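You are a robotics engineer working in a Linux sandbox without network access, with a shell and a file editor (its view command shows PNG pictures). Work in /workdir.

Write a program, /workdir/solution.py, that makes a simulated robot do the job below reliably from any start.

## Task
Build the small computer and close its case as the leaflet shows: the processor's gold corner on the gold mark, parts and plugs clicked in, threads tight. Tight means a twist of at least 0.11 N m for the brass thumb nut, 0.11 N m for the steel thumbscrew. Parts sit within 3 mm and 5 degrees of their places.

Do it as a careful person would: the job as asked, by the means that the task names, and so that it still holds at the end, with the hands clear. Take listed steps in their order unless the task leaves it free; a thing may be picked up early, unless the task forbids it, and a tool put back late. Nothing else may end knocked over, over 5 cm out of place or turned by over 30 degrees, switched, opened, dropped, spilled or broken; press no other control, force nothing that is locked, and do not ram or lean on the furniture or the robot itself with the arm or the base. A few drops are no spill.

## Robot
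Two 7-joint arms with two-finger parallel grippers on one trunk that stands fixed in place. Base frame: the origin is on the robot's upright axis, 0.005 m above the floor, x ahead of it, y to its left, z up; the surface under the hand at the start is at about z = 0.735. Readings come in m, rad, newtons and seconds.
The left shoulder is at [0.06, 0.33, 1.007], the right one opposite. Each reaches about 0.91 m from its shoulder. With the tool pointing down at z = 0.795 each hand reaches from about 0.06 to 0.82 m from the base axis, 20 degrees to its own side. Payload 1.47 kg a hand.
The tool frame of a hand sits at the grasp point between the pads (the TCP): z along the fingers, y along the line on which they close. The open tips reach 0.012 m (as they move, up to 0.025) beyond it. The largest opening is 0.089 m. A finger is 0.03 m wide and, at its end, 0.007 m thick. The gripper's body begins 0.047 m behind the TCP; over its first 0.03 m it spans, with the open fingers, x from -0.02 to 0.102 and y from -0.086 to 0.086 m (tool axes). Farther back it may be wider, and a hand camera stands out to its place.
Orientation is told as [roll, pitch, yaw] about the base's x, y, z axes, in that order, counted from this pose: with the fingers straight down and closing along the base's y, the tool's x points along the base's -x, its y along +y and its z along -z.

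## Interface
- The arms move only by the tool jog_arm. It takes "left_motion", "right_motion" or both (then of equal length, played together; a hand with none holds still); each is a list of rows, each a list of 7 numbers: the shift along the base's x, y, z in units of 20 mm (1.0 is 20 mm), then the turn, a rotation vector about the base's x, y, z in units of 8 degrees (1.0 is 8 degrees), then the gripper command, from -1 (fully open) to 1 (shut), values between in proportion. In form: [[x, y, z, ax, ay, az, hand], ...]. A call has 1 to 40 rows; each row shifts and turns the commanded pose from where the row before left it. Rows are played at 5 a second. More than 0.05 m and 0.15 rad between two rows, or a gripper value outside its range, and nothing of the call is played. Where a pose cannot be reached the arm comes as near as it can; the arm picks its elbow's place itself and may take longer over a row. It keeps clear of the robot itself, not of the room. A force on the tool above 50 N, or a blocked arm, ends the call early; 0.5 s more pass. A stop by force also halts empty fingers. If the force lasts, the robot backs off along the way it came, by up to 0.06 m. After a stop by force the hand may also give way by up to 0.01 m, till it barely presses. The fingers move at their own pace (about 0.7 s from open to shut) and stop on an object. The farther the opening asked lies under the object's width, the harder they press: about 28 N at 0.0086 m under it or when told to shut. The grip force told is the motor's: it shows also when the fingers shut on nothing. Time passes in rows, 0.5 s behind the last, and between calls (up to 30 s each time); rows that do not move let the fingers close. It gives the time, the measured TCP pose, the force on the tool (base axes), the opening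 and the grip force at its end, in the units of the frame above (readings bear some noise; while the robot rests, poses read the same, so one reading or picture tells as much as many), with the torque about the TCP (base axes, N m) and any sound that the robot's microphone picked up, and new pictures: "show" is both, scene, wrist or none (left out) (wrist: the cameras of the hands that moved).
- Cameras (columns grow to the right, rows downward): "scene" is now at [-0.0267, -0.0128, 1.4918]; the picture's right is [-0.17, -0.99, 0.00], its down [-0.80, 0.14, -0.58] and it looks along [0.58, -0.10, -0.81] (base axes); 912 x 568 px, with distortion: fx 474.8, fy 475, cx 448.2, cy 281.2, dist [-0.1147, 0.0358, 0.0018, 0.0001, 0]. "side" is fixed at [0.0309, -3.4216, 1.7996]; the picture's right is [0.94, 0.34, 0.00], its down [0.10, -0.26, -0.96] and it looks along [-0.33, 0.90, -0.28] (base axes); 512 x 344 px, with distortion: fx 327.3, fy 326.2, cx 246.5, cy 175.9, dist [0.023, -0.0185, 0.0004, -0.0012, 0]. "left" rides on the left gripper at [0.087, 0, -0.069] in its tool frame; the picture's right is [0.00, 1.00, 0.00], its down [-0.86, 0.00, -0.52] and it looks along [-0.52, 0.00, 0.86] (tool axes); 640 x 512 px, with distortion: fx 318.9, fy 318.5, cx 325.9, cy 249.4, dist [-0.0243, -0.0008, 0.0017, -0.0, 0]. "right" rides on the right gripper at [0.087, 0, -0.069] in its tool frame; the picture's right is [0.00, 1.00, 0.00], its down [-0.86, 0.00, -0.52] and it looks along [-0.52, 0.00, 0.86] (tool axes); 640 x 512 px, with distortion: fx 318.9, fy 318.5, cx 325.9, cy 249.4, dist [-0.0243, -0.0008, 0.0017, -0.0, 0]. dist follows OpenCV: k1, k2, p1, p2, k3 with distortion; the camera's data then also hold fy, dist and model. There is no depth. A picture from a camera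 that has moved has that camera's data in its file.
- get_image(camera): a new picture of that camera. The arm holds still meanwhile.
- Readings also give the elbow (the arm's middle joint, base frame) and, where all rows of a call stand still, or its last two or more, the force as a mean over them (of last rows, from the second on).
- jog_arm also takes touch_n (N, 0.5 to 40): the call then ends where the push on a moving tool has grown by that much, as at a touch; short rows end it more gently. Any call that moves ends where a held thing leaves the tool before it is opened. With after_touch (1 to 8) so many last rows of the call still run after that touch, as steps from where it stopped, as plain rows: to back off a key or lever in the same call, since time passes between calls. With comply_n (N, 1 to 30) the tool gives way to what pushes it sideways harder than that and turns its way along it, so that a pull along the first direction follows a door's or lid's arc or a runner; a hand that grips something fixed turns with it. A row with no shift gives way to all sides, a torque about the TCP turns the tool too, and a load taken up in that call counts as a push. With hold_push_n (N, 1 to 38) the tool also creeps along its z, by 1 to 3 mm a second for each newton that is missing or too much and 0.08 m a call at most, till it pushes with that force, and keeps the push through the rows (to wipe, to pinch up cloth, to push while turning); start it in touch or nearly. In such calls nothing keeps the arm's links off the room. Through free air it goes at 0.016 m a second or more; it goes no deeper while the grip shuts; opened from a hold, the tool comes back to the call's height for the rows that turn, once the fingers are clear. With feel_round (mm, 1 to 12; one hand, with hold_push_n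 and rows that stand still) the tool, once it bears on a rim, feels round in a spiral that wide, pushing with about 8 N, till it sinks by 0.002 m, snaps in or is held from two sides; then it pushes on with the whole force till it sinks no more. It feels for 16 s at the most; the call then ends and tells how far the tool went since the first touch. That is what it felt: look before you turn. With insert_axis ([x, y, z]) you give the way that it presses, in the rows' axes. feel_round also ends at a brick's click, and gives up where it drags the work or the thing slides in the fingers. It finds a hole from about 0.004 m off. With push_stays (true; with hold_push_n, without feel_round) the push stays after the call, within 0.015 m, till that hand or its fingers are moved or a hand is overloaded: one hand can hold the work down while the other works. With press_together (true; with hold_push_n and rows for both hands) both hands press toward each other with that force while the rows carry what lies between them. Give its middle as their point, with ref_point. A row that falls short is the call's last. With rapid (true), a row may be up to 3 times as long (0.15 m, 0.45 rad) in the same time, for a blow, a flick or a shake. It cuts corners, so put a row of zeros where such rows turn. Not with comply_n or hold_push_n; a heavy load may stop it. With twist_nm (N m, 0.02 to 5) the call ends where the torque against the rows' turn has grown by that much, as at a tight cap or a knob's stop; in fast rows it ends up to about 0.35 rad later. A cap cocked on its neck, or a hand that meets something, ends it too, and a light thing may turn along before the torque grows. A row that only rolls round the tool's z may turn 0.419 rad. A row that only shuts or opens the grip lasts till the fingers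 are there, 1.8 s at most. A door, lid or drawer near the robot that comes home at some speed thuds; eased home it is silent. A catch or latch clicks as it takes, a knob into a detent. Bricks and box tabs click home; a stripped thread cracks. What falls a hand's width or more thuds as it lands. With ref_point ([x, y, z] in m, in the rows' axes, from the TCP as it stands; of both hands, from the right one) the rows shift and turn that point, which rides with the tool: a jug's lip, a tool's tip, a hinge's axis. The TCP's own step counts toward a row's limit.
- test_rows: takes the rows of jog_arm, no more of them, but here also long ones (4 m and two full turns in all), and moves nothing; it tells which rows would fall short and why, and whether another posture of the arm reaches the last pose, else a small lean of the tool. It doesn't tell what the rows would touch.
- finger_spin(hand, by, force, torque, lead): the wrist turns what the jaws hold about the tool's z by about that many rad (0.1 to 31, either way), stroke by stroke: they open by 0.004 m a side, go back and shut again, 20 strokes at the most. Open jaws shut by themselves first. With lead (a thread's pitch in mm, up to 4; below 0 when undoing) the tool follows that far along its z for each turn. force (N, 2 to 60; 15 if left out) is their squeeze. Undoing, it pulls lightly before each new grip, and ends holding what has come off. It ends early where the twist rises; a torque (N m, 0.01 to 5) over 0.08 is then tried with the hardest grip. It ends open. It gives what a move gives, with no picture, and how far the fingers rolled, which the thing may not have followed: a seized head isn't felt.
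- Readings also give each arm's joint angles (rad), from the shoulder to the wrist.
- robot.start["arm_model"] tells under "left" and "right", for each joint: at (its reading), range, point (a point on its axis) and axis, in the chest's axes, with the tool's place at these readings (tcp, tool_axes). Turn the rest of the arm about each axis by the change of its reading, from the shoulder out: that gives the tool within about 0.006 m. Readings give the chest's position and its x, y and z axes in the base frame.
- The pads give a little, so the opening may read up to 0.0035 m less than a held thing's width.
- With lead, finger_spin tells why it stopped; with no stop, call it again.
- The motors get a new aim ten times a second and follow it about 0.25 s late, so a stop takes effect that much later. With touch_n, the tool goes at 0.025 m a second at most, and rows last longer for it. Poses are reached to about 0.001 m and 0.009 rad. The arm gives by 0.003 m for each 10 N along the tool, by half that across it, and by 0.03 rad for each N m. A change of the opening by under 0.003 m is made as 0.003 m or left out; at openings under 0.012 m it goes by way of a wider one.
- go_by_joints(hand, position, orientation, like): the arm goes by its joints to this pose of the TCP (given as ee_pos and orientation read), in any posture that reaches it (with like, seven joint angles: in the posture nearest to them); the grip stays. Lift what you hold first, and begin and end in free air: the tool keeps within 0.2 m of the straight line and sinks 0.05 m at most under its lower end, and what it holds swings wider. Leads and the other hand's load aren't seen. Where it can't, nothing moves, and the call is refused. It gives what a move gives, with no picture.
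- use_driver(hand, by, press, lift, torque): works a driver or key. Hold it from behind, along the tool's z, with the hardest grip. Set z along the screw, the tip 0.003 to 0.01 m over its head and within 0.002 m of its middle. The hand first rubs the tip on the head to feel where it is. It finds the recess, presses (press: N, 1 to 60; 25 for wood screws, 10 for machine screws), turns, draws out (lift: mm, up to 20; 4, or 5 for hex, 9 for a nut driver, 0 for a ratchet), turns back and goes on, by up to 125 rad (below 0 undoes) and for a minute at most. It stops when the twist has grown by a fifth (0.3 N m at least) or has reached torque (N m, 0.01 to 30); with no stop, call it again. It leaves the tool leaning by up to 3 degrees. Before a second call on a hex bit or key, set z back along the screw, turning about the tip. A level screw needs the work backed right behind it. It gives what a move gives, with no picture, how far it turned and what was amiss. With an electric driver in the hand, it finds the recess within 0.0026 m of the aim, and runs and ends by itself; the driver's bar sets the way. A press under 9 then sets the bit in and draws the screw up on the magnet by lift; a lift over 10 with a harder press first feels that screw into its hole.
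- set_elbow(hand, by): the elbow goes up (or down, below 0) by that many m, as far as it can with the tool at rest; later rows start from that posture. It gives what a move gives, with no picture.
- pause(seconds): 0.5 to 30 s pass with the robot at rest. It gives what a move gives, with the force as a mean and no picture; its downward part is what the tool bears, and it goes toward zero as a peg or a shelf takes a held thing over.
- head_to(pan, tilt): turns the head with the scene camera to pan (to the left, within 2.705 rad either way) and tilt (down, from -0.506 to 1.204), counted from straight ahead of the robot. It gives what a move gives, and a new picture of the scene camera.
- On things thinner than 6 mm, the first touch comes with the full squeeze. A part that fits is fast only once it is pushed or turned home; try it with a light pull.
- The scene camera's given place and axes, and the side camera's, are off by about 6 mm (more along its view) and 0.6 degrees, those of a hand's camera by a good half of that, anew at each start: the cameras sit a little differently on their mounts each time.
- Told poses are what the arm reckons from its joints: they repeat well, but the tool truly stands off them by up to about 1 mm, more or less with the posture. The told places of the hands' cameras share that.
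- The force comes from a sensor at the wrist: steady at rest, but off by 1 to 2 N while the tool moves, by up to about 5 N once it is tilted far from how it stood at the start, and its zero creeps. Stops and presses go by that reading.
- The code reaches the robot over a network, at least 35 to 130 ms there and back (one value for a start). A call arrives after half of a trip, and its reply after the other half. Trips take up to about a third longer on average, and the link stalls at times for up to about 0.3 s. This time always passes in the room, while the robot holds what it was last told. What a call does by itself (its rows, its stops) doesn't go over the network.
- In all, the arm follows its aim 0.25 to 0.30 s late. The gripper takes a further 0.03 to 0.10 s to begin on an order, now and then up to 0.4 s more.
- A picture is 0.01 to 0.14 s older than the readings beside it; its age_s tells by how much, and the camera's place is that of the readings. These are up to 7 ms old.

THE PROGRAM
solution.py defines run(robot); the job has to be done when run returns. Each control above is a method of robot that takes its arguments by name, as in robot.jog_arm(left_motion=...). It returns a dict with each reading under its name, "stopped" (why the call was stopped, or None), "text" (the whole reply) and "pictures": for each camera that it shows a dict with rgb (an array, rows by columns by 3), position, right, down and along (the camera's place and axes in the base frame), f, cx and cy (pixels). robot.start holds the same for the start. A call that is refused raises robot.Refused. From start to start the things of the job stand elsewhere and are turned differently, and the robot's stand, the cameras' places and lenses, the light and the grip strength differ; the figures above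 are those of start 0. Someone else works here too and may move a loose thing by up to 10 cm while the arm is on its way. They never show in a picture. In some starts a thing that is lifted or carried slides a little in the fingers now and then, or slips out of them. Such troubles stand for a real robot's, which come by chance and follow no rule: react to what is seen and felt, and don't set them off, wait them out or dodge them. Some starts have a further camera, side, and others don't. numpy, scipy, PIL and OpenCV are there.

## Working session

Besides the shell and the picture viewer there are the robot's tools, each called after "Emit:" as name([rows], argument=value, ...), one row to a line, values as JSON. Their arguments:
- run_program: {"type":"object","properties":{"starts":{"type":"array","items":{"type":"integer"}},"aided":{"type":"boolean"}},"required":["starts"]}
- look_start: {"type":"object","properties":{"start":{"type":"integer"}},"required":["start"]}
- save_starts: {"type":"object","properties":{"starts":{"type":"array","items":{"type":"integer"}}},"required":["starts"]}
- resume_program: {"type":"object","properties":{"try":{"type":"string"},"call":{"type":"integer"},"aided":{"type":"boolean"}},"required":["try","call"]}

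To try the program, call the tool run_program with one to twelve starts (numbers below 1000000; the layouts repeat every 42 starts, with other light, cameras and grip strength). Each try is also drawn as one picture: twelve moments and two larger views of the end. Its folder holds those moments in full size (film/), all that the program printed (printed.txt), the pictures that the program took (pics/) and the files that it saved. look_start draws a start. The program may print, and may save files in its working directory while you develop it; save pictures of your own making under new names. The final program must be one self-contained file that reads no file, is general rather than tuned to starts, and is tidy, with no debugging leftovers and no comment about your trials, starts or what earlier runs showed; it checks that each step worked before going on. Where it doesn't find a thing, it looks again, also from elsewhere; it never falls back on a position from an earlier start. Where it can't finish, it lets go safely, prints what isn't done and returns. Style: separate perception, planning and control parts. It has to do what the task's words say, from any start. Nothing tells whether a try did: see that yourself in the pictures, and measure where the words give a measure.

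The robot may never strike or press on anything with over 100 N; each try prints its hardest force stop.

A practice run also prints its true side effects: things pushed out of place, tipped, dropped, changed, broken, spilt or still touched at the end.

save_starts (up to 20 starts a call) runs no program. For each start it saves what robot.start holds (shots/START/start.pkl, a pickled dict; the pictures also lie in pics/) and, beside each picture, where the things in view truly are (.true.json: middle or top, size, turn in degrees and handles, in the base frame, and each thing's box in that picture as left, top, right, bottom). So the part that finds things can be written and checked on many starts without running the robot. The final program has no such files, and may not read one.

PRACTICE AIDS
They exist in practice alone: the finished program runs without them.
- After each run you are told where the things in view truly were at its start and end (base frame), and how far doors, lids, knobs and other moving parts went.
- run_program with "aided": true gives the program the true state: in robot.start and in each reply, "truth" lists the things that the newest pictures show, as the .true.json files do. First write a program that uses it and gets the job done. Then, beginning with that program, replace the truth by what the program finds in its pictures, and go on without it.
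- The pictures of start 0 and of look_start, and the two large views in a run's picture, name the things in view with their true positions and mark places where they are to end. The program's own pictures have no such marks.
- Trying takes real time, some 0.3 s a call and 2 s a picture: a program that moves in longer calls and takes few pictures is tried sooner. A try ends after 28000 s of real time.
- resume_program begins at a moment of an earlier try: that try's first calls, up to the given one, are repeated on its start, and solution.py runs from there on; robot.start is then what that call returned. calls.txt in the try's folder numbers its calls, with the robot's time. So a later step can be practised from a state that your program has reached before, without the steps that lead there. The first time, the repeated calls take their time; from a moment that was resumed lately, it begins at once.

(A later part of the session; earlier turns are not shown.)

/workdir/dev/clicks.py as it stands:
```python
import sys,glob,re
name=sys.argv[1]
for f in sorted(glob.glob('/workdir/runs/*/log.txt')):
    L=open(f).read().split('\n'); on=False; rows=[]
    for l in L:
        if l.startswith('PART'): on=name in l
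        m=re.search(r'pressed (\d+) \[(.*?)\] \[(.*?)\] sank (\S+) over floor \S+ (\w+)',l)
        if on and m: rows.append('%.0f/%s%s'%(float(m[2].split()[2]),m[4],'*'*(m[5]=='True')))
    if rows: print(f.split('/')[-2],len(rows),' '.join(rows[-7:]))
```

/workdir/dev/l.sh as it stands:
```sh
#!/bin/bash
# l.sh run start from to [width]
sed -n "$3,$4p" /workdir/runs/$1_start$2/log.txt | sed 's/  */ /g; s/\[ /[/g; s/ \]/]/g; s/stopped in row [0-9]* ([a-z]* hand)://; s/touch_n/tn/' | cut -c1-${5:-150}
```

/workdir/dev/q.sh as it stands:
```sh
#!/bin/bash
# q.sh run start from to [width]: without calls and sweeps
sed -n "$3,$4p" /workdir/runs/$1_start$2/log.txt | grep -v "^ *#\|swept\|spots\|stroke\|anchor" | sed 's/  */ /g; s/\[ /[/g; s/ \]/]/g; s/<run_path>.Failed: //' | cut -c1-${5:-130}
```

```bash
cd /workdir && grep -n PART runs/020_start30/log.txt; dev/l.sh 020 30 150 340 170 | grep -v "anchor" | awk 'NR<75 || /pressed|FAILED|follow|FELT|over seat|down/' | head -130
```

```text
4:PART data plug cpu 0
104:PART power plug cpu 5
589:PART hood cpu 23
641:PART left thumbscrew cpu 67
916:PART right thumbscrew cpu 132
 pressed 7 [0.9 -0.3 4.6] [-0.12 -0.14 -0.06] sank 1.3 over floor 9.3 False
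 #84 t=134.8 L jog p [520. -15.3 814.5] err [1. -1. 4.6] F [0.8 -3.6 6.8] w 6.1 
 pressed 7 [1. -0.9 5.8] [-0.13 -0.13 -0.06] sank 0.1 over floor 9.2 False
 #85 t=136.2 L jog p [520.1 -15.6 814.5] err [2.1 -2. 8.9] F [-0.3 -2.8 14.] w 6.1 
 pressed 12 [-0.1 -0.1 13.] [-0.06 0.01 -0.06] sank 0.0 over floor 9.2 False
 #86 t=137.5 L jog p [520.2 -15.6 814.4] err [3.3 -2.7 11.8] F [0.8 -3.6 15.7] w 6.1 
 pressed 17 [1. -0.9 14.7] [-0.1 -0.08 -0.03] sank 0.1 over floor 9.1 False
 #87 t=139.2 L jog p [519.8 -16.6 814.3] err [4.2 -4.7 16.9] F [-0.4 -3.3 23.9] w 6.1 
 pressed 22 [-0.2 -0.6 22.9] [-0.03 0.02 0.] sank 0.1 over floor 9.0 False
 #88 t=140.8 L jog p [519.4 -16.2 815.] err [-0.4 0.4 0.7] F [1.1 -2.3 2.3] w 6.1 
 #89 t=146.8 L jog p [518.9 -15.9 814.6] err [-0.1 0. 2.3] F [1.4 -2.4 4.4] w 6.1 
 wiggled 1.2 [-0.82 0.89 7.3 0.1 -0.15 0.17] [-0.09 -0.14 -0.05]
 #90 t=148.1 L jog p [518.7 -15.5 815.1] err [-0.2 0.4 0.5] F [1.5 -2.5 2.1] w 6.1 
 #91 t=149.5 L jog p [518.9 -15.5 814.7] err [0.3 -1.2 4.2] F [1.3 -2.9 6.3] w 6.1 
 pressed 7 [1.5 -0.2 5.3] [-0.1 -0.13 -0.06] sank 0.4 over floor 9.4 False
 #92 t=150.9 L jog p [519. -15.1 814.7] err [1.1 -2.3 8.9] F [0.7 -3.3 12.] w 6.1 
 pressed 12 [0.9 -0.6 11.] [-0.08 -0.04 -0.05] sank 0.0 over floor 9.4 False
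 #93 t=152.4 L jog p [519.2 -15.3 814.6] err [2.4 -3.4 13.] F [0.8 -3. 17.6] w 6.1 
 pressed 17 [1. -0.3 16.6] [-0.09 0.02 -0.03] sank 0.1 over floor 9.3 False
 #94 t=153.6 L jog p [519.4 -15.8 814.6] err [3.3 -4.9 16.8] F [-1.6 -2.4 23.6] w 6.1 
 pressed 22 [-1.4 0.3 22.6] [-0.04 0.08 -0.11] sank 0.0 over floor 9.3 False
 #95 t=155.3 L jog p [519.3 -15. 815.] err [-0.1 0.8 0.4] F [1.7 -2.6 2.5] w 6.1 
 #96 t=161.3 L jog p [519.3 -15.4 814.7] err [0.3 0.5 2.4] F [1.2 -2.1 4.4] w 6.1 
 wiggled 1.8 [-0.56 1.38 7.37 0.09 0.02 0.28] [-0.08 -0.15 -0.07]
 #97 t=162.5 L jog p [519.1 -14.7 815.1] err [-0.2 0.7 0.4] F [1.1 -2.5 1.8] w 6.1 
 #98 t=164.0 L jog p [519.3 -14.7 814.7] err [0.7 -0.9 4.4] F [1.4 -3. 5.8] w 6.1 
 pressed 7 [1.6 -0.3 4.8] [-0.15 -0.17 -0.05] sank 0.4 over floor 9.4 False
 #99 t=165.4 L jog p [519.7 -15.1 814.5] err [1.9 -2.8 9.2] F [0.7 -3.1 13.4] w 6.1 
 pressed 12 [0.9 -0.4 12.4] [-0.1 -0.05 -0.1] sank 0.2 over floor 9.2 False
 #100 t=166.7 L jog p [519.6 -15.2 814.5] err [2.4 -3.7 12.4] F [0.2 -3. 17.7] w 6.1 
 pressed 17 [0.4 -0.3 16.7] [-0.06 -0.03 -0.09] sank -0.0 over floor 9.2 False
 #101 t=168.1 L jog p [519.6 -15.1 814.5] err [3.5 -4.5 16.3] F [0.6 -3.6 22.6] w 6.1 
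 pressed 22 [0.8 -0.9 21.6] [-0.08 0.01 -0.03] sank 0.0 over floor 9.2 False
 #102 t=169.8 L jog p [519.4 -15.1 815.3] err [-0.2 0. 0.8] F [0.7 -2.8 2.4] w 6.1 
 #103 t=175.8 L jog p [518.8 -16.1 814.8] err [-0.2 -0.2 2.2] F [0.7 -2.5 3.7] w 6.1 
 wiggled 2.6 [-1.2 0.59 7.45 -0.03 0.13 0.28] [-0.05 -0.13 -0.07]
 #104 t=177.0 L jog p [518.5 -15.6 815.4] err [-0.3 0.5 0.6] F [1.6 -2.3 1.7] w 6.1 
 #105 t=178.5 L jog p [518.5 -15.6 814.5] err [0. -1.4 4.1] F [0.8 -2.6 6.6] w 6.1 
 pressed 7 [1. 0.1 5.6] [-0.12 -0.13 -0.07] sank 0.9 over floor 9.2 False
 #106 t=179.9 L jog p [518.7 -15.6 814.1] err [1.1 -2.9 8.3] F [0.8 -3.6 11.8] w 6.1 
 pressed 12 [1. -0.9 10.8] [-0.13 -0.1 -0.06] sank 0.4 over floor 8.8 False
 #107 t=181.4 L jog p [518.9 -15.6 814.] err [2.4 -3.7 12.5] F [1. -4.2 17.2] w 6.1 
 pressed 17 [1.2 -1.5 16.2] [-0.16 -0.03 -0.03] sank 0.1 over floor 8.7 False
 #108 t=182.6 L jog p [519.1 -15.9 813.6] err [3.5 -4.2 15.9] F [0.7 -3.4 21.3] w 6.1 
 pressed 22 [0.9 -0.7 20.3] [-0.12 -0.01 -0.04] sank 0.4 over floor 8.3 False
 #109 t=184.3 L jog p [519.1 -15.4 814.6] err [0. 0.5 1.] F [1. -2.3 2.4] w 6.1 
 #110 t=185.5 L jog p [518.1 -16.1 823.1] err [-1.8 0.5 -1.6] F [0.9 -3.2 -1.9] w 6.1 
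FAILED <run_path>.Failed: the power plug did not go into its seat
 #111 t=186.7 L jog {'tn': 14} p [518. -15.9 830.] err [-1.9 0.7 -4.7] F [2.1 -4.5 -5.7] w 6.1 
 seat cost 0.06 open 24.7 [519.9 -16.6 807.3 -178.9 -1.7 5.7]
 #112 t=188.9 R go_ p [395. -160.4 1092.9] err [0.4 -0.6 0.2] F [0. 0.5 0.] w 0.0 
 #113 t=191.1 R go_ p [400.3 -430.5 1130.] err [0.3 -0.5 0.] F [0.4 -0.2 0.1] w 0.0 
 #114 t=192.5 L jog {'tn': 7} p [518. -15.9 823.5] err [-1.9 0.7 -1.2] F [0.5 -2.9 -0.8] w 6.1 
 #115 t=195.2 R go_ p [394.6 -159.8 1092.9] err [0. -0. 0.2] F [0.1 0.2 0.2] w 0.0 
 #116 t=197.1 R go_ p [383.1 -37.2 869.3] err [0.3 0.9 -0.4] F [0.1 0.2 0.2] w 0.0 
 watch 
 follow power plug near 0.35 far 0.44 c 0.53 n 232 moved [0.35 -0.85 -0.55 -2.18 -0.86 3.3]
 over seat [-2.25 -0.15 16.66 -2.07 1.34 -3.19]
 #119 t=199.3 L jog p [519.3 -17.5 818.4] err [-0.3 0.6 0.3] F [-0.1 -2.2 1.1] w 6.1 
 #120 t=201.2 L jog {'tn': 3} p [518.9 -17.8 815.7] err [-0.7 0.3 12.3] F [-0.4 -1.5 2.] w 6.1  TOUCH 
 down? [-0.45 0.14 9.04 -0.17 -0.2 -0.15]
 #121 t=207.2 L jog p [519.4 -18.1 814.9] err [0.7 -0.7 1.9] F [0.7 -2.1 2.9] w 6.1 
 wiggled 0.6 [-0.47 0.36 8.16 0.29 0.31 0.44] [-0.1 -0.15 -0.06]
 #122 t=208.5 L jog p [520. -17.9 815.8] err [0.6 0.2 0.9] F [-0.2 -2.2 2.5] w 6.1 
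 #123 t=209.9 L jog {'tn': 3} p [519.7 -17.7 815.7] err [0.3 0.4 12.9] F [-0.6 -1.6 2.] w 6.1  TOUCH 
 down? [-0.28 1. 8.94 0.51 0.45 0.74]
 #124 t=211.4 L jog p [518.5 -17. 814.4] err [0.5 -0.9 3.6] F [-0.1 -2. 5.7] w 6.1 
 pressed 7 [0. 0.2 4.6] [-0.05 -0.08 -0.06] sank 1.3 over floor 9.7 False
 #125 t=212.6 L jog p [518.5 -17.3 814.3] err [1. -1.8 5.3] F [-0.9 -1.8 8.4] w 6.1 
 pressed 7 [-0.8 0.4 7.3] [-0.04 -0.04 -0.01] sank 0.1 over floor 9.6 False
 #126 t=214.0 L jog p [518.5 -17.1 814.3] err [2.6 -2.6 9.2] F [-0.8 -2.4 13.9] w 6.1 
 pressed 12 [-0.7 -0.2 12.8] [-0.01 0. 0.] sank 0.0 over floor 9.6 False
 #127 t=215.3 L jog p [518.6 -17.2 814.2] err [4.3 -3.3 12.4] F [0.9 -1.7 17.2] w 6.1 
 pressed 17 [1. 0.5 16.1] [0. -0.01 -0.02] sank 0.1 over floor 9.5 False
 pressed 22 [-0.7 0.1 21.7] [0. 0.05 0.02] sank 0.1 over floor 9.4 False
 pressed 7 [-0.3 0.3 6.2] [-0.08 -0.09 -0.06] sank 0.4 over floor 9.8 False
 pressed 12 [1.3 -0.6 11.9] [-0.05 -0.11 -0.12] sank 0.1 over floor 9.7 False
 pressed 17 [0. -0.3 16.2] [-0.03 0.01 -0.03] sank 0.1 over floor 9.6 False
 pressed 22 [1.1 -0.1 21.1] [0.02 0.05 -0.07] sank 0.0 over floor 9.6 False
 pressed 7 [0. -0.4 6.1] [-0.1 -0.11 -0.03] sank 0.3 over floor 9.9 False
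 pressed 12 [0.5 0.5 12.4] [-0.04 -0.07 -0.04] sank 0.2 over floor 9.7 False
 pressed 17 [1.2 -0.7 15.7] [-0.06 -0.03 -0.12] sank 0.0 over floor 9.7 False
 pressed 22 [-0.6 -0.2 21.7] [0. 0.08 -0.03] sank 0.1 over floor 9.6 False
 pressed 7 [1.2 -0.5 5.1] [-0.09 -0.14 -0.06] sank 0.5 over floor 10.0 False
 pressed 12 [0.6 -0.1 12.1] [-0.06 -0.06 -0.04] sank 0.3 over floor 9.7 False
 pressed 17 [-0.2 -0.2 16.4] [-0.04 0.05 -0.03] sank 0.0 over floor 9.7 False
 pressed 22 [1.1 -0.6 20.9] [-0.02 0.03 -0.11] sank 0.1 over floor 9.6 False
FAILED <run_path>.Failed: the power plug did not go into its seat
 follow power plug near 0.30 far 0.38 c 0.47 n 276 moved [-0.12 1.79 9.18 -0.74 2.03 0.92]
 over seat [1.19 -0.77 7.31 -0.52 -1.3 -1.16]
 down? [-0.97 0.25 2.04 -0.1 0.13 -0.05]
 pressed 7 [-2. 1.5 5.4] [-0.08 -0.06 -0.05] sank 2.5 over floor 1.6 False
 pressed 7 [-0.7 0.9 6.4] [-0.08 -0.1 -0.07] sank 0.6 over floor 1.0 False
 pressed 12 [-2.8 0.4 11.6] [-0.08 -0.21 -0.06] sank 0.5 over floor 0.5 False
 pressed 17 [-0.4 0. 16.8] [-0.08 -0.33 -0.06] sank 0.1 over floor 0.4 False
 pressed 22 [0.1 -0.7 22.4] [-0.07 -0.35 -0.01] sank 0.1 over floor 0.3 False
 pressed 7 [-1.6 1. 6.9] [-0.09 -0.11 -0.06] sank 0.4 over floor 0.9 False
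 pressed 12 [-1.6 0.4 11.5] [-0.1 -0.22 -0.07] sank 0.6 over floor 0.3 False
 pressed 17 [-1.4 -0.6 18.] [-0.07 -0.28 -0.05] sank 0.4 over floor -0.1 False
 pressed 7 [-0.9 0.9 6.6] [-0.05 -0.13 -0.06] sank 0.2 over floor 1.0 False
 pressed 12 [-1.1 -0.2 11.] [-0.07 -0.25 -0.09] sank 0.3 over floor 0.7 False
 pressed 17 [0.2 -0.7 17.2] [-0.12 -0.3 -0.09] sank 0.6 over floor 0.1 False
 pressed 22 [0.3 -0.6 21.3] [-0.08 -0.26 0.01] sank -0.0 over floor 0.1 False
 FELT power plug [1.75 0.42 -0.96 0.3 0.18 0.52]
 pressed 7 [-1.5 1.5 6.8] [-0.09 -0.11 -0.05] sank 0.3 over floor 5.7 False
 pressed 12 [-0.3 -0.2 12.3] [-0.14 -0.27 -0.08] sank 0.4 over floor 5.3 False
 pressed 17 [0.6 -0.9 15.8] [-0.13 -0.33 -0.08] sank 0.3 over floor 5.0 False
 pressed 22 [0.1 -0.4 21.5] [-0.07 -0.23 -0.07] sank 0.1 over floor 4.9 False
 pressed 27 [0.3 -1. 26.4] [-0.06 -0.17 -0.01] sank 0.1 over floor 4.8 False
 pressed 32 [-0.4 0.3 32.4] [0.05 -0.04 -0.03] sank 0.1 over floor 4.7 False
 pressed 37 [-0.6 -0.5 37.4] [0.06 -0.09 0.02] sank 0.0 over floor 4.7 False
 pressed 42 [1.1 -0.4 41.] [0.07 -0.06 -0.02] sank -0.0 over floor 4.7 False
 follow power plug near 0.31 far 0.35 c 0.55 n 223 moved [-1.27 -0.09 -2.03 0.07 -1.28 0.2]
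FAILED <run_path>.Failed: the power plug stuck aslant in its seat
```

```bash
cd /workdir && cat dev/fits.py dev/views.py dev/devlog.py; python3 dev/clicks.py 'memory' | tail -16
```

```text
# usage: fits.py run n1 n2 ... [size=..] [cols=..] ; overlays of noted fits
exec(open('/workdir/dev/lab.py').read())
def load_fit(run,n):
    d=pickle.load(open(sorted(glob.glob(f'/workdir/runs/{run}/f_{int(n):03d}_*.pkl'))[0],'rb')); S=Scene(parts_in_order())
    for t,T in zip(S.things,d['things']): t.T=T
    p=[p for p in S.things if p.name==d['part']][0]; V=[]
    for k,T in d['views']:
        v=load_view(glob.glob(f'/workdir/runs/{run}/v_{k:03d}_*.pkl')[0]); v.told=T; V.append(v)
    return S,p,V,d
if __name__=='__main__' and sys.argv[0].endswith('fits.py'):
    o=dict(size=300,cols=4,pad=25,dots=1); o.update({a.split('=')[0]:int(a.split('=')[1]) for a in sys.argv if '=' in a}); ims=[]
    for a in sys.argv[1:]:
        if 'start' in a: run=a
        elif '=' not in a:
          for n in ([a] if a.isdigit() else sorted({int(os.path.basename(f).split('_')[1]) for f in glob.glob(f'/workdir/runs/{run}/f_*{a}*.pkl')})):
            S,p,V,d=load_fit(run,n)
            for v in V:
                px=v.project(p.bounds.at(d['T']).corners()); lo=np.maximum(px.min(0)-o['pad'],0).astype(int); hi=np.minimum(px.max(0)+o['pad'],(640,512)).astype(int)
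                ims.append(overlay(v,p.shape.at(d['T']),S.scenery(p),crop=(*lo,*hi),size=o['size'],dots=o['dots']))
    mont(ims,o['cols'],1)
# views.py run n1 n2 ... [cols=] [w=]: saved views, upright
exec(open('/workdir/dev/lab.py').read())
o=dict(cols=3,w=420); o.update({a.split('=')[0]:int(a.split('=')[1]) for a in sys.argv if '=' in a}); ims=[]
for a in sys.argv[1:]:
    if 'start' in a: run=a
    elif '=' not in a:
        for f in sorted(glob.glob(f'runs/{run}/v_{int(a):03d}_*' if a.isdigit() else f'runs/{run}/v_*{a}*')):
            v=load_view(f); im=upright(v,cv2.resize(gam(v.rgb[:,:,::-1]),None,fx=o['w']/640,fy=o['w']/640,interpolation=cv2.INTER_AREA)); cv2.putText(im,v.name[:9],(3,14),0,.5,(0,255,255)); ims.append(im)
mont(ims,o['cols'],1)
import pickle, time, traceback, os
cv2.setNumThreads(1)
LOG=open('log.txt','w')
np.set_printoptions(precision=2,suppress=True,linewidth=200,legacy='1.25')
def log(*a): print(*a,file=LOG,flush=True)
NCALL=[0]; TAG=['survey']
PLAIN=('time','stopped','text','pictures','short','truth','chest position','chest axes','head pan, tilt')
def pp(T): return np.r_[T[:3,3]*1e3,Rotation.from_matrix(T[:3,:3]).as_euler('xyz',degrees=True)].round(1)
def tw(A,B): return (twist_between(A,B)*np.repeat((1e3,1/DEG),3)).round(2)
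def log_call(hand,control,aim,arguments,reply):
    NCALL[0]+=1
    extra={k:v for k,v in reply.items() if k not in PLAIN and not k.startswith(('left_','right_','stopped','stops so')) and 'joints allow' not in k}
    opts={k:v for k,v in arguments.items() if k not in('hand','position','orientation','like','insert_axis') and 'motion' not in k}
    if 'like' in arguments and np.abs(hand.joints-arguments['like']).max()>0.12: extra['UNLIKE']=(hand.joints-arguments['like']).round(2).tolist()
    log('      #%d t=%.1f'%(NCALL[0],reply['time']),hand.side[0].upper(),control[:3],opts or '','p',(hand.T[:3,3]*1e3).round(1),'err',None if aim is None else ((hand.T-aim)[:3,3]*1e3).round(1),'F',hand.force.round(1),'w %.1f'%(hand.width*1e3),(reply['stopped'] or '').replace('the force on the tool changed by as much as was asked','TOUCH').split('; the commanded')[0],extra or '')
def save_view(v,hand):
    NCALL[0]+=1; v.n=NCALL[0]
    pickle.dump(dict(touch=None,rgb=v.rgb,told=v.told,K=v.K,dist=v.dist,tool=hand.T,width=hand.width,side=hand.side,q=hand.joints,tag=TAG[0],blinds=[getattr(v.blinds,n) for n in Shape.FIELDS]),open('v_%03d_%s_%s.pkl'%(NCALL[0],hand.side,TAG[0]),'wb'))
def note_fit(scene,part,fit,views):
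    if views: pickle.dump(dict(part=part.name,guess=part.T,T=fit.T,views=[(v.n,v.T) for v in views],things=[t.T for t in scene.things]),open('f_%03d_%s%s.pkl'%(NCALL[0],TAG[0],'' if isinstance(part,Part) else '_holder'),'wb'))
018_start22 24 18/2.5 20/0.7 6/-0.0 12/0.0 18/0.0 20/0.1 21/4.1*
018_start23 29 20/1.5 21/0.0 6/-0.0 12/0.0 18/-0.0 21/0.1 21/3.7*
018_start24 25 19/2.3 19/1.1 7/-0.0 12/-0.0 16/0.0 22/0.5 21/3.1*
018_start25 26 21/1.3 22/0.1 7/0.0 12/0.0 17/-0.0 22/0.4 22/4.1*
018_start27 25 18/2.9 20/0.4 7/0.0 11/0.0 17/0.1 22/0.7 21/3.1*
018_start28 25 17/2.2 20/1.1 7/0.0 12/0.0 17/0.0 22/0.4 20/3.1*
018_start30 25 18/2.5 20/0.8 6/0.0 12/0.0 17/0.0 21/0.4 21/3.5*
018_start31 25 18/2.9 21/0.4 7/0.0 12/0.0 17/0.0 22/0.7 21/3.6*
020_start23 13 20/1.3 22/0.4 7/0.0 12/-0.0 16/0.1 22/0.0 19/3.4*
020_start25 13 18/2.9 22/0.3 6/0.0 12/0.0 17/-0.0 22/0.1 22/4.0*
020_start28 37 12/0.1 17/-0.0 21/0.1 23/2.2 28/0.3 32/0.1 28/5.0*
```

```bash
cd /workdir && ls runs/020_start30/f_*power* | head -4; python3 dev/fits.py 020_start30 $(ls runs/020_start30/f_*power* | head -4 | sed 's/.*f_\([0-9]*\)_.*/\1/') size=380 cols=3 pad=30; dev/q.sh 020 30 104 150 150 | grep -v pressed; grep -n "PART power" runs/018_start23/log.txt
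```

```text
runs/020_start30/f_052_power-plug.pkl
runs/020_start30/f_057_power-plug.pkl
runs/020_start30/f_063_power-plug.pkl
runs/020_start30/f_077_power-plug.pkl
PART power plug cpu 5
 pick right 2 cost 6.02 width 29.3 open 42.0 [601.4 -107.6 807.7 180. -0. -176.6]
 follow power plug near 0.52 far 0.52 c 0.74 n 230 moved [-0.65 0.77 0.26 -0.01 -0. -0.26]
 follow power plug near 0.59 far 0.61 c 0.66 n 370 moved [0.07 -0. 0.21 0.5 1.8 -0.13]
 hand over 1 cost 3.49 + 0.99 [558.1 -81.3 828.6 144.5 1.4 -177.7] [516. -37.4 834.5 125. 0. 3.4]
 follow power plug near 0.51 far 0.47 c 0.73 n 96 moved [0.07 -0.28 0.31 0.18 -1.21 -0.16]
 seat cost 0.06 open 24.7 [521.4 -16.4 808.2 -180. 0.1 3.4]
 watch 
 follow power plug near 0.47 far 0.50 c 0.69 n 234 moved [1.1 0.23 -0.78 -1.14 -1.76 2.37]
 over seat [0.32 -1.79 18.4 -1.03 1.72 -2.43]
 down? [0.65 -1.56 9.45 -0.29 -0.45 -0.42]
 wiggled 0.6 [-0.32 0.9 7.73 0.25 0.26 0.28] [-0.08 -0.12 -0.06]
 down? [-0.1 0.78 8.5 0.36 0.44 0.29]
1144:PART power plug cpu 133
1272:PART power plug cpu 140
1316:PART power plug cpu 163
1359:PART power plug cpu 183
1370:PART power plug cpu 189
1383:PART power plug cpu 193
1419:PART power plug cpu 203
1430:PART power plug cpu 209
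1492:PART power plug cpu 225
1503:PART power plug cpu 230
```

View /tmp/m.png

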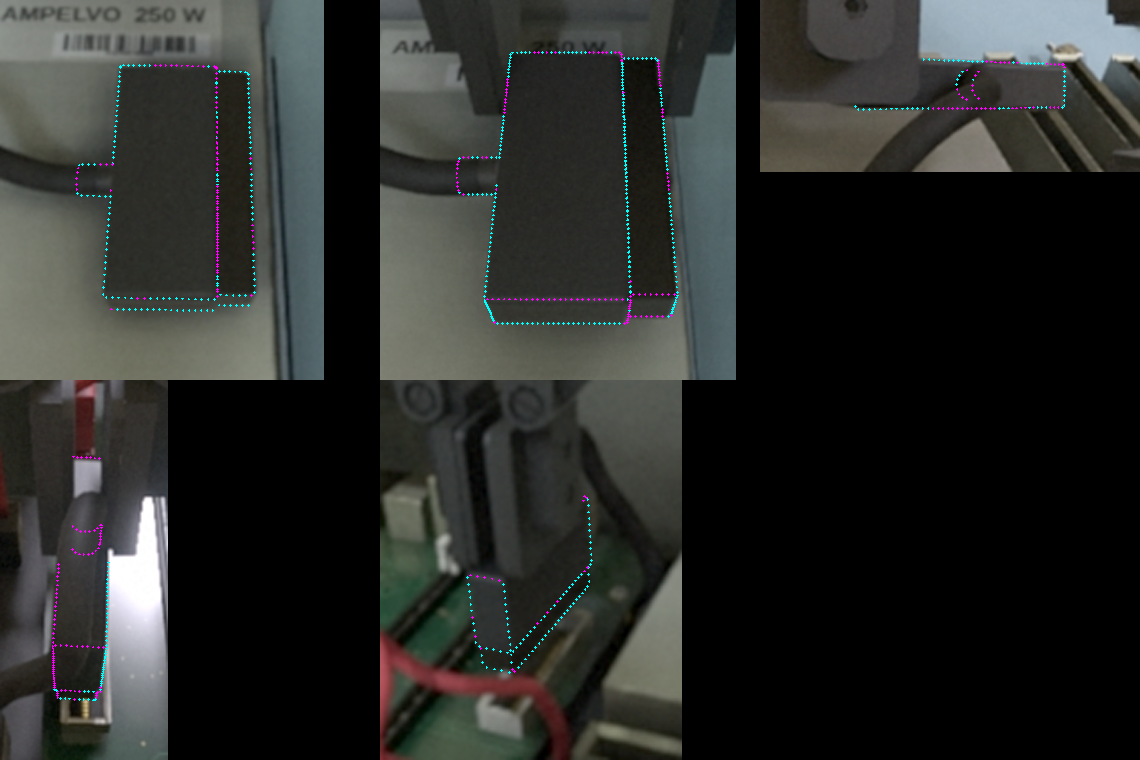

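```bash
cd /workdir && dev/q.sh 018 23 1144 1272 120; echo; for s in 22 24 25 27 28 30 31; do echo $s; awk '/^PART/{on=($0~/power plug/)} on && /FELT|over seat|down\?|wiggled/' runs/018_start$s/log.txt | sed 's/  */ /g' | cut -c1-70 | tr '\n' '|'; echo; done
```

```text
PART power plug cpu 133
 pick right 6 cost 7.84 width 29.3 open 42.0 [577. -121.6 809.6 180. -0. -177.4]
 follow power plug near 0.56 far 0.56 c 0.64 n 230 moved [-0.61 0.31 0.17 -0.01 0.01 -0.1]
 follow power plug near 0.58 far 0.61 c 0.62 n 370 moved [-0.85 -0.17 0.65 1.63 2.4 -0.43]
 hand over 4 cost 5.34 + 1.15 [533.6 -95.3 831. 143.3 1.7 -179.1] [491.8 -64.1 826.8 -123. 12.3 -159.2]
 follow power plug near 0.76 far 0.75 c 0.64 n 162 moved [0.4 0.45 0.27 1.45 -2.04 -1.9]
 seat cost 1.41 open 16.8 [496. -29.4 793.4 180. 21.9 -177.4]
 watch 
 follow power plug near 0.27 far 0.29 c 0.58 n 284 moved [-1.45 0.33 1.93 -0.08 -0.26 -0.64]
 over seat [2.38 -0.36 15.11 0.06 -0.1 0.41]
 down? [0.43 -1.57 5.61 0.11 -0.1 -0.26]
 pressed 7 [-0.4 0.9 7.1] [0.08 0.08 -0.04] sank 0.9 over floor 6.7 False
 pressed 12 [1.6 -1.6 9.2] [0.02 0.01 -0.01] sank -0.1 over floor 6.8 False
 pressed 17 [0.3 -0.1 17.8] [-0.07 0.15 -0.02] sank 0.3 over floor 6.5 False
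 pressed 22 [2.4 -1. 19.6] [-0.03 0.12 -0.02] sank 0.5 over floor 6.0 False
 wiggled 0.6 [-1.13 0.79 3.77 -0.04 0.13 0.2] [0.03 -0.05 -0.09]
 pressed 7 [1.4 -0.6 4.7] [0.03 0. -0.09] sank 0.2 over floor 6.0 False
 pressed 12 [0.3 -0.1 13.4] [0.08 0.08 -0.17] sank 0.1 over floor 5.9 False
 pressed 17 [1. -0.7 15.7] [0.06 0.11 -0.15] sank -0.0 over floor 5.9 False
 pressed 22 [-0.4 0.6 22.9] [0.1 0.1 -0.18] sank 0.0 over floor 5.9 False
 wiggled 1.2 [-0.88 0.57 3.75 -0.04 0.19 0.14] [0. 0.02 -0.05]
 pressed 7 [-0.5 -0.4 6.9] [0.04 0.1 -0.07] sank 0.3 over floor 5.8 False
 pressed 12 [0.8 0.5 11.7] [0.07 -0.08 -0.13] sank 0.1 over floor 5.7 False
 pressed 17 [0.1 0.3 17.3] [-0.01 0. -0.25] sank 0.0 over floor 5.7 False
 pressed 22 [0.6 0.1 21.1] [0.05 0.1 -0.16] sank 0.0 over floor 5.7 False
 FELT power plug [-1.62 0.95 3.66 -0.2 0.14 -0.04]
 pressed 7 [-0.2 -0.5 6.6] [0. 0.03 -0.07] sank 0.1 over floor 5.9 False
 pressed 12 [1.5 0.5 11.8] [0.06 0.07 -0.1] sank 0.1 over floor 5.8 False
 pressed 17 [1.4 -0.6 15.7] [0.08 0.13 -0.06] sank -0.0 over floor 5.8 False
 pressed 22 [1.1 -0.9 21.8] [0.07 0.15 -0.2] sank 0.4 over floor 5.4 False
 pressed 27 [1.9 -1.3 24.3] [0.08 0.07 -0.32] sank 1.0 over floor 4.4 False
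 pressed 32 [3.6 -2.7 27.3] [-0.01 0. -0.16] sank 1.9 over floor 2.5 False
 pressed 32 [1.1 -1.3 30.5] [0. -0.11 -0.12] sank 1.2 over floor 1.3 False
 pressed 32 [0. 0.6 32.] [0.02 -0.14 -0.14] sank 0.0 over floor 1.3 False
 pressed 37 [-0.7 -0.3 36.4] [0.04 -0.47 -0.08] sank 0.1 over floor 1.2 False
 pressed 42 [0.4 0.9 40.6] [0.03 -0.43 -0.18] sank 1.2 over floor -0.0 False
 follow power plug near 0.27 far 0.31 c 0.29 n 186 moved [-1.26 0.19 0.82 -0.12 5.32 0.45]
search case (0.44 s0.53 c0.52 n3227 [482. 19.])
 follow power plug near 0.37 far 0.38 c 0.36 n 263 moved [0.92 0.94 -1.09 -1.49 -0.7 -0.56]
 RESULT power plug [1.16 0.41 -1.08 -1.52 -0.63 -0.56]
 top at [0.53 0.16 3.02 -0. -0.23 -0.06]
 pressed 7 [-1.5 0.8 7.1] [-0.27 -0.1 -0.07] sank 1.3 over floor 5.7 False
 pressed 7 [-1.4 0.7 7.2] [-0.26 -0.09 -0.07] sank 0.1 over floor 5.6 False
 pressed 12 [-2.9 1.8 11.5] [-0.52 -0.2 -0.13] sank 0.4 over floor 5.2 False
 pressed 17 [-5.1 2.8 17.2] [-0.81 -0.31 -0.22] sank 1.5 over floor 3.7 False
 pressed 17 [-6.4 3.7 18.3] [-0.9 -0.35 -0.29] sank 2.1 over floor 1.6 False
 pressed 17 [-7.7 4.5 18.4] [-0.95 -0.42 -0.35] sank 1.5 over floor 0.1 False
 pressed 17 [-8.8 5.5 15.5] [-0.84 -0.44 -0.42] sank 4.8 over floor -4.7 False
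FAILED the power plug is not fast in its seat
PART power plug cpu 140

22
 over seat [-1.29 -0.89 17.63 -0.48 2.53 0.46]| down? [ 0.82 -1.11 8.56 0.14 0.18 -0.27]| wiggled 0.6 [ 0.27 -0.32 6.78 -0.26 -0.28 -0.06] [-0.05 0.01 -0.08]| down? [ 0.29 -0.45 6.7 -0.27 -0.57 0.11]| wiggled 1.2 [ 0.06 -0.26 3.88 -0.26 -0.28 -0. ] [-0.06 -0.06 -0.02]| FELT power plug [ 0.05 -0.34 3.4 -0.61 -0.62 -0.08]|
24
 over seat [ 0.4 -1.87 15.78 -0.95 1.02 -0.23]| down? [ 0.13 -1.46 5.54 0.05 -0.02 0.02]| wiggled 0.6 [ 0.1 -1.36 2.45 -0.05 -0.08 -0.14] [ 0.19 -0.42 -0.02]| wiggled 1.2 [ 0.1 -1.47 2.25 -0.48 -0.02 -0.2 ] [ 0.17 -0.19 -0.07]| FELT power plug [ 0.05 -1.46 2.06 -0.8 -0.59 -0.51]|
25
 over seat [ 0.39 0.07 15.52 -0.31 1.01 0.01]| down? [ 1.27 -0.61 7.36 0.09 -0.48 -0.33]| wiggled 0.6 [ 1.04 -0.42 2.4 -0.14 0.09 0.01] [-0.06 -0.27 -0.08]| wiggled 1.2 [ 1.11 -0.37 2.41 -0.25 -0.02 0.3 ] [-0.07 -0.27 -0.07]| FELT power plug [ 1.13 -0.66 2.2 -0.71 0.09 0.58]|
27
 over seat [-0.57 -1. 18.4 -0.76 -0. -1.24]| down? [ 0.44 -1.28 8.65 -0.13 -0.63 -0.43]| wiggled 0.6 [ 0.16 -0.65 8.09 -0.2 0.17 0.25] [-0.11 -0.11 -0.11]| wiggled 1.2 [ 0.17 -0.67 6.49 -0.08 0.17 0.37] [-0.18 -0.12 -0.08]| wiggled 1.8 [ 0.07 -0.82 6.89 -0.43 0.17 0.14] [-0.2 -0.09 -0.13]| wiggled 2.6 [-0.1 -0.79 6.88 -0.08 0.29 0.25] [-0.12 -0.11 -0.13]| over seat [-1.84 2.72 17.29 1.45 1.13 1.96]| over seat [-2.24 0.82 17.15 -0.1 2.42 1.07]| down? [-0.67 -0.43 8.78 -0.41 0.65 0.09]| wiggled 0.6 [-0.87 -0.63 8.02 0.1 0.12 0.28] [-0.17 -0.01 -0.11]| down? [-0.78 -0.72 8.03 0.27 0.01 0.28]| wiggled 1.2 [-0.82 -0.42 4.24 0.26 -0.11 0.46] [-0.21 -0.05 0.11]| FELT power plug [-0.87 -0.34 3.99 0.54 -0.63 0.76]|
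28
 over seat [ 0.57 -0.27 18.74 -0.05 -0.13 -0.62]| down? [ 0.32 -1.91 9.24 -0.05 -0.25 -0.34]| wiggled 0.6 [ 0.1 -0.18 8.42 -0.34 0.15 0.07] [-0.13 -0.14 -0.11]| wiggled 1.2 [ 0.19 -0.4 4.92 -0.23 0.15 -0.1 ] [-0.21 -0.06 -0.1 ]| FELT power plug [ 0.19 -0.43 4.21 -0.57 0.32 0.01]|
30
 over seat [-0.78 -0.28 15.78 0.09 1.05 0.32]| down? [-0.04 -0.2 6.85 0.14 0.13 -0.06]| wiggled 0.6 [-0.14 -0.57 3.03 -0.29 -0.32 -0.12] [-0.13 -0.31 0.02]| wiggled 1.2 [-0.13 -0.74 3.01 -0.08 -0.21 -0.15] [-0.07 0.05 -0.13]| FELT power plug [-0.08 -0.6 2.77 -0.08 -1.01 -0.1 ]|
31
 over seat [ 0.92 -0.52 17.67 0.14 0.31 0.28]| down? [ 0.33 -1.47 10.03 0.31 -0.26 -0.07]| wiggled 0.6 [-0.21 0.01 8.4 -0.26 0.02 -0.01] [-0.06 -0.09 -0.1 ]| down? [-0.18 -0.07 8.42 -0.78 -0.09 -0.25]| wiggled 1.2 [-0.25 -0.18 4.39 0.03 0.14 0.05] [-0.02 -0.08 -0.08]| FELT power plug [-0.4 -0.33 4.27 0.54 0.31 0.05]|
```

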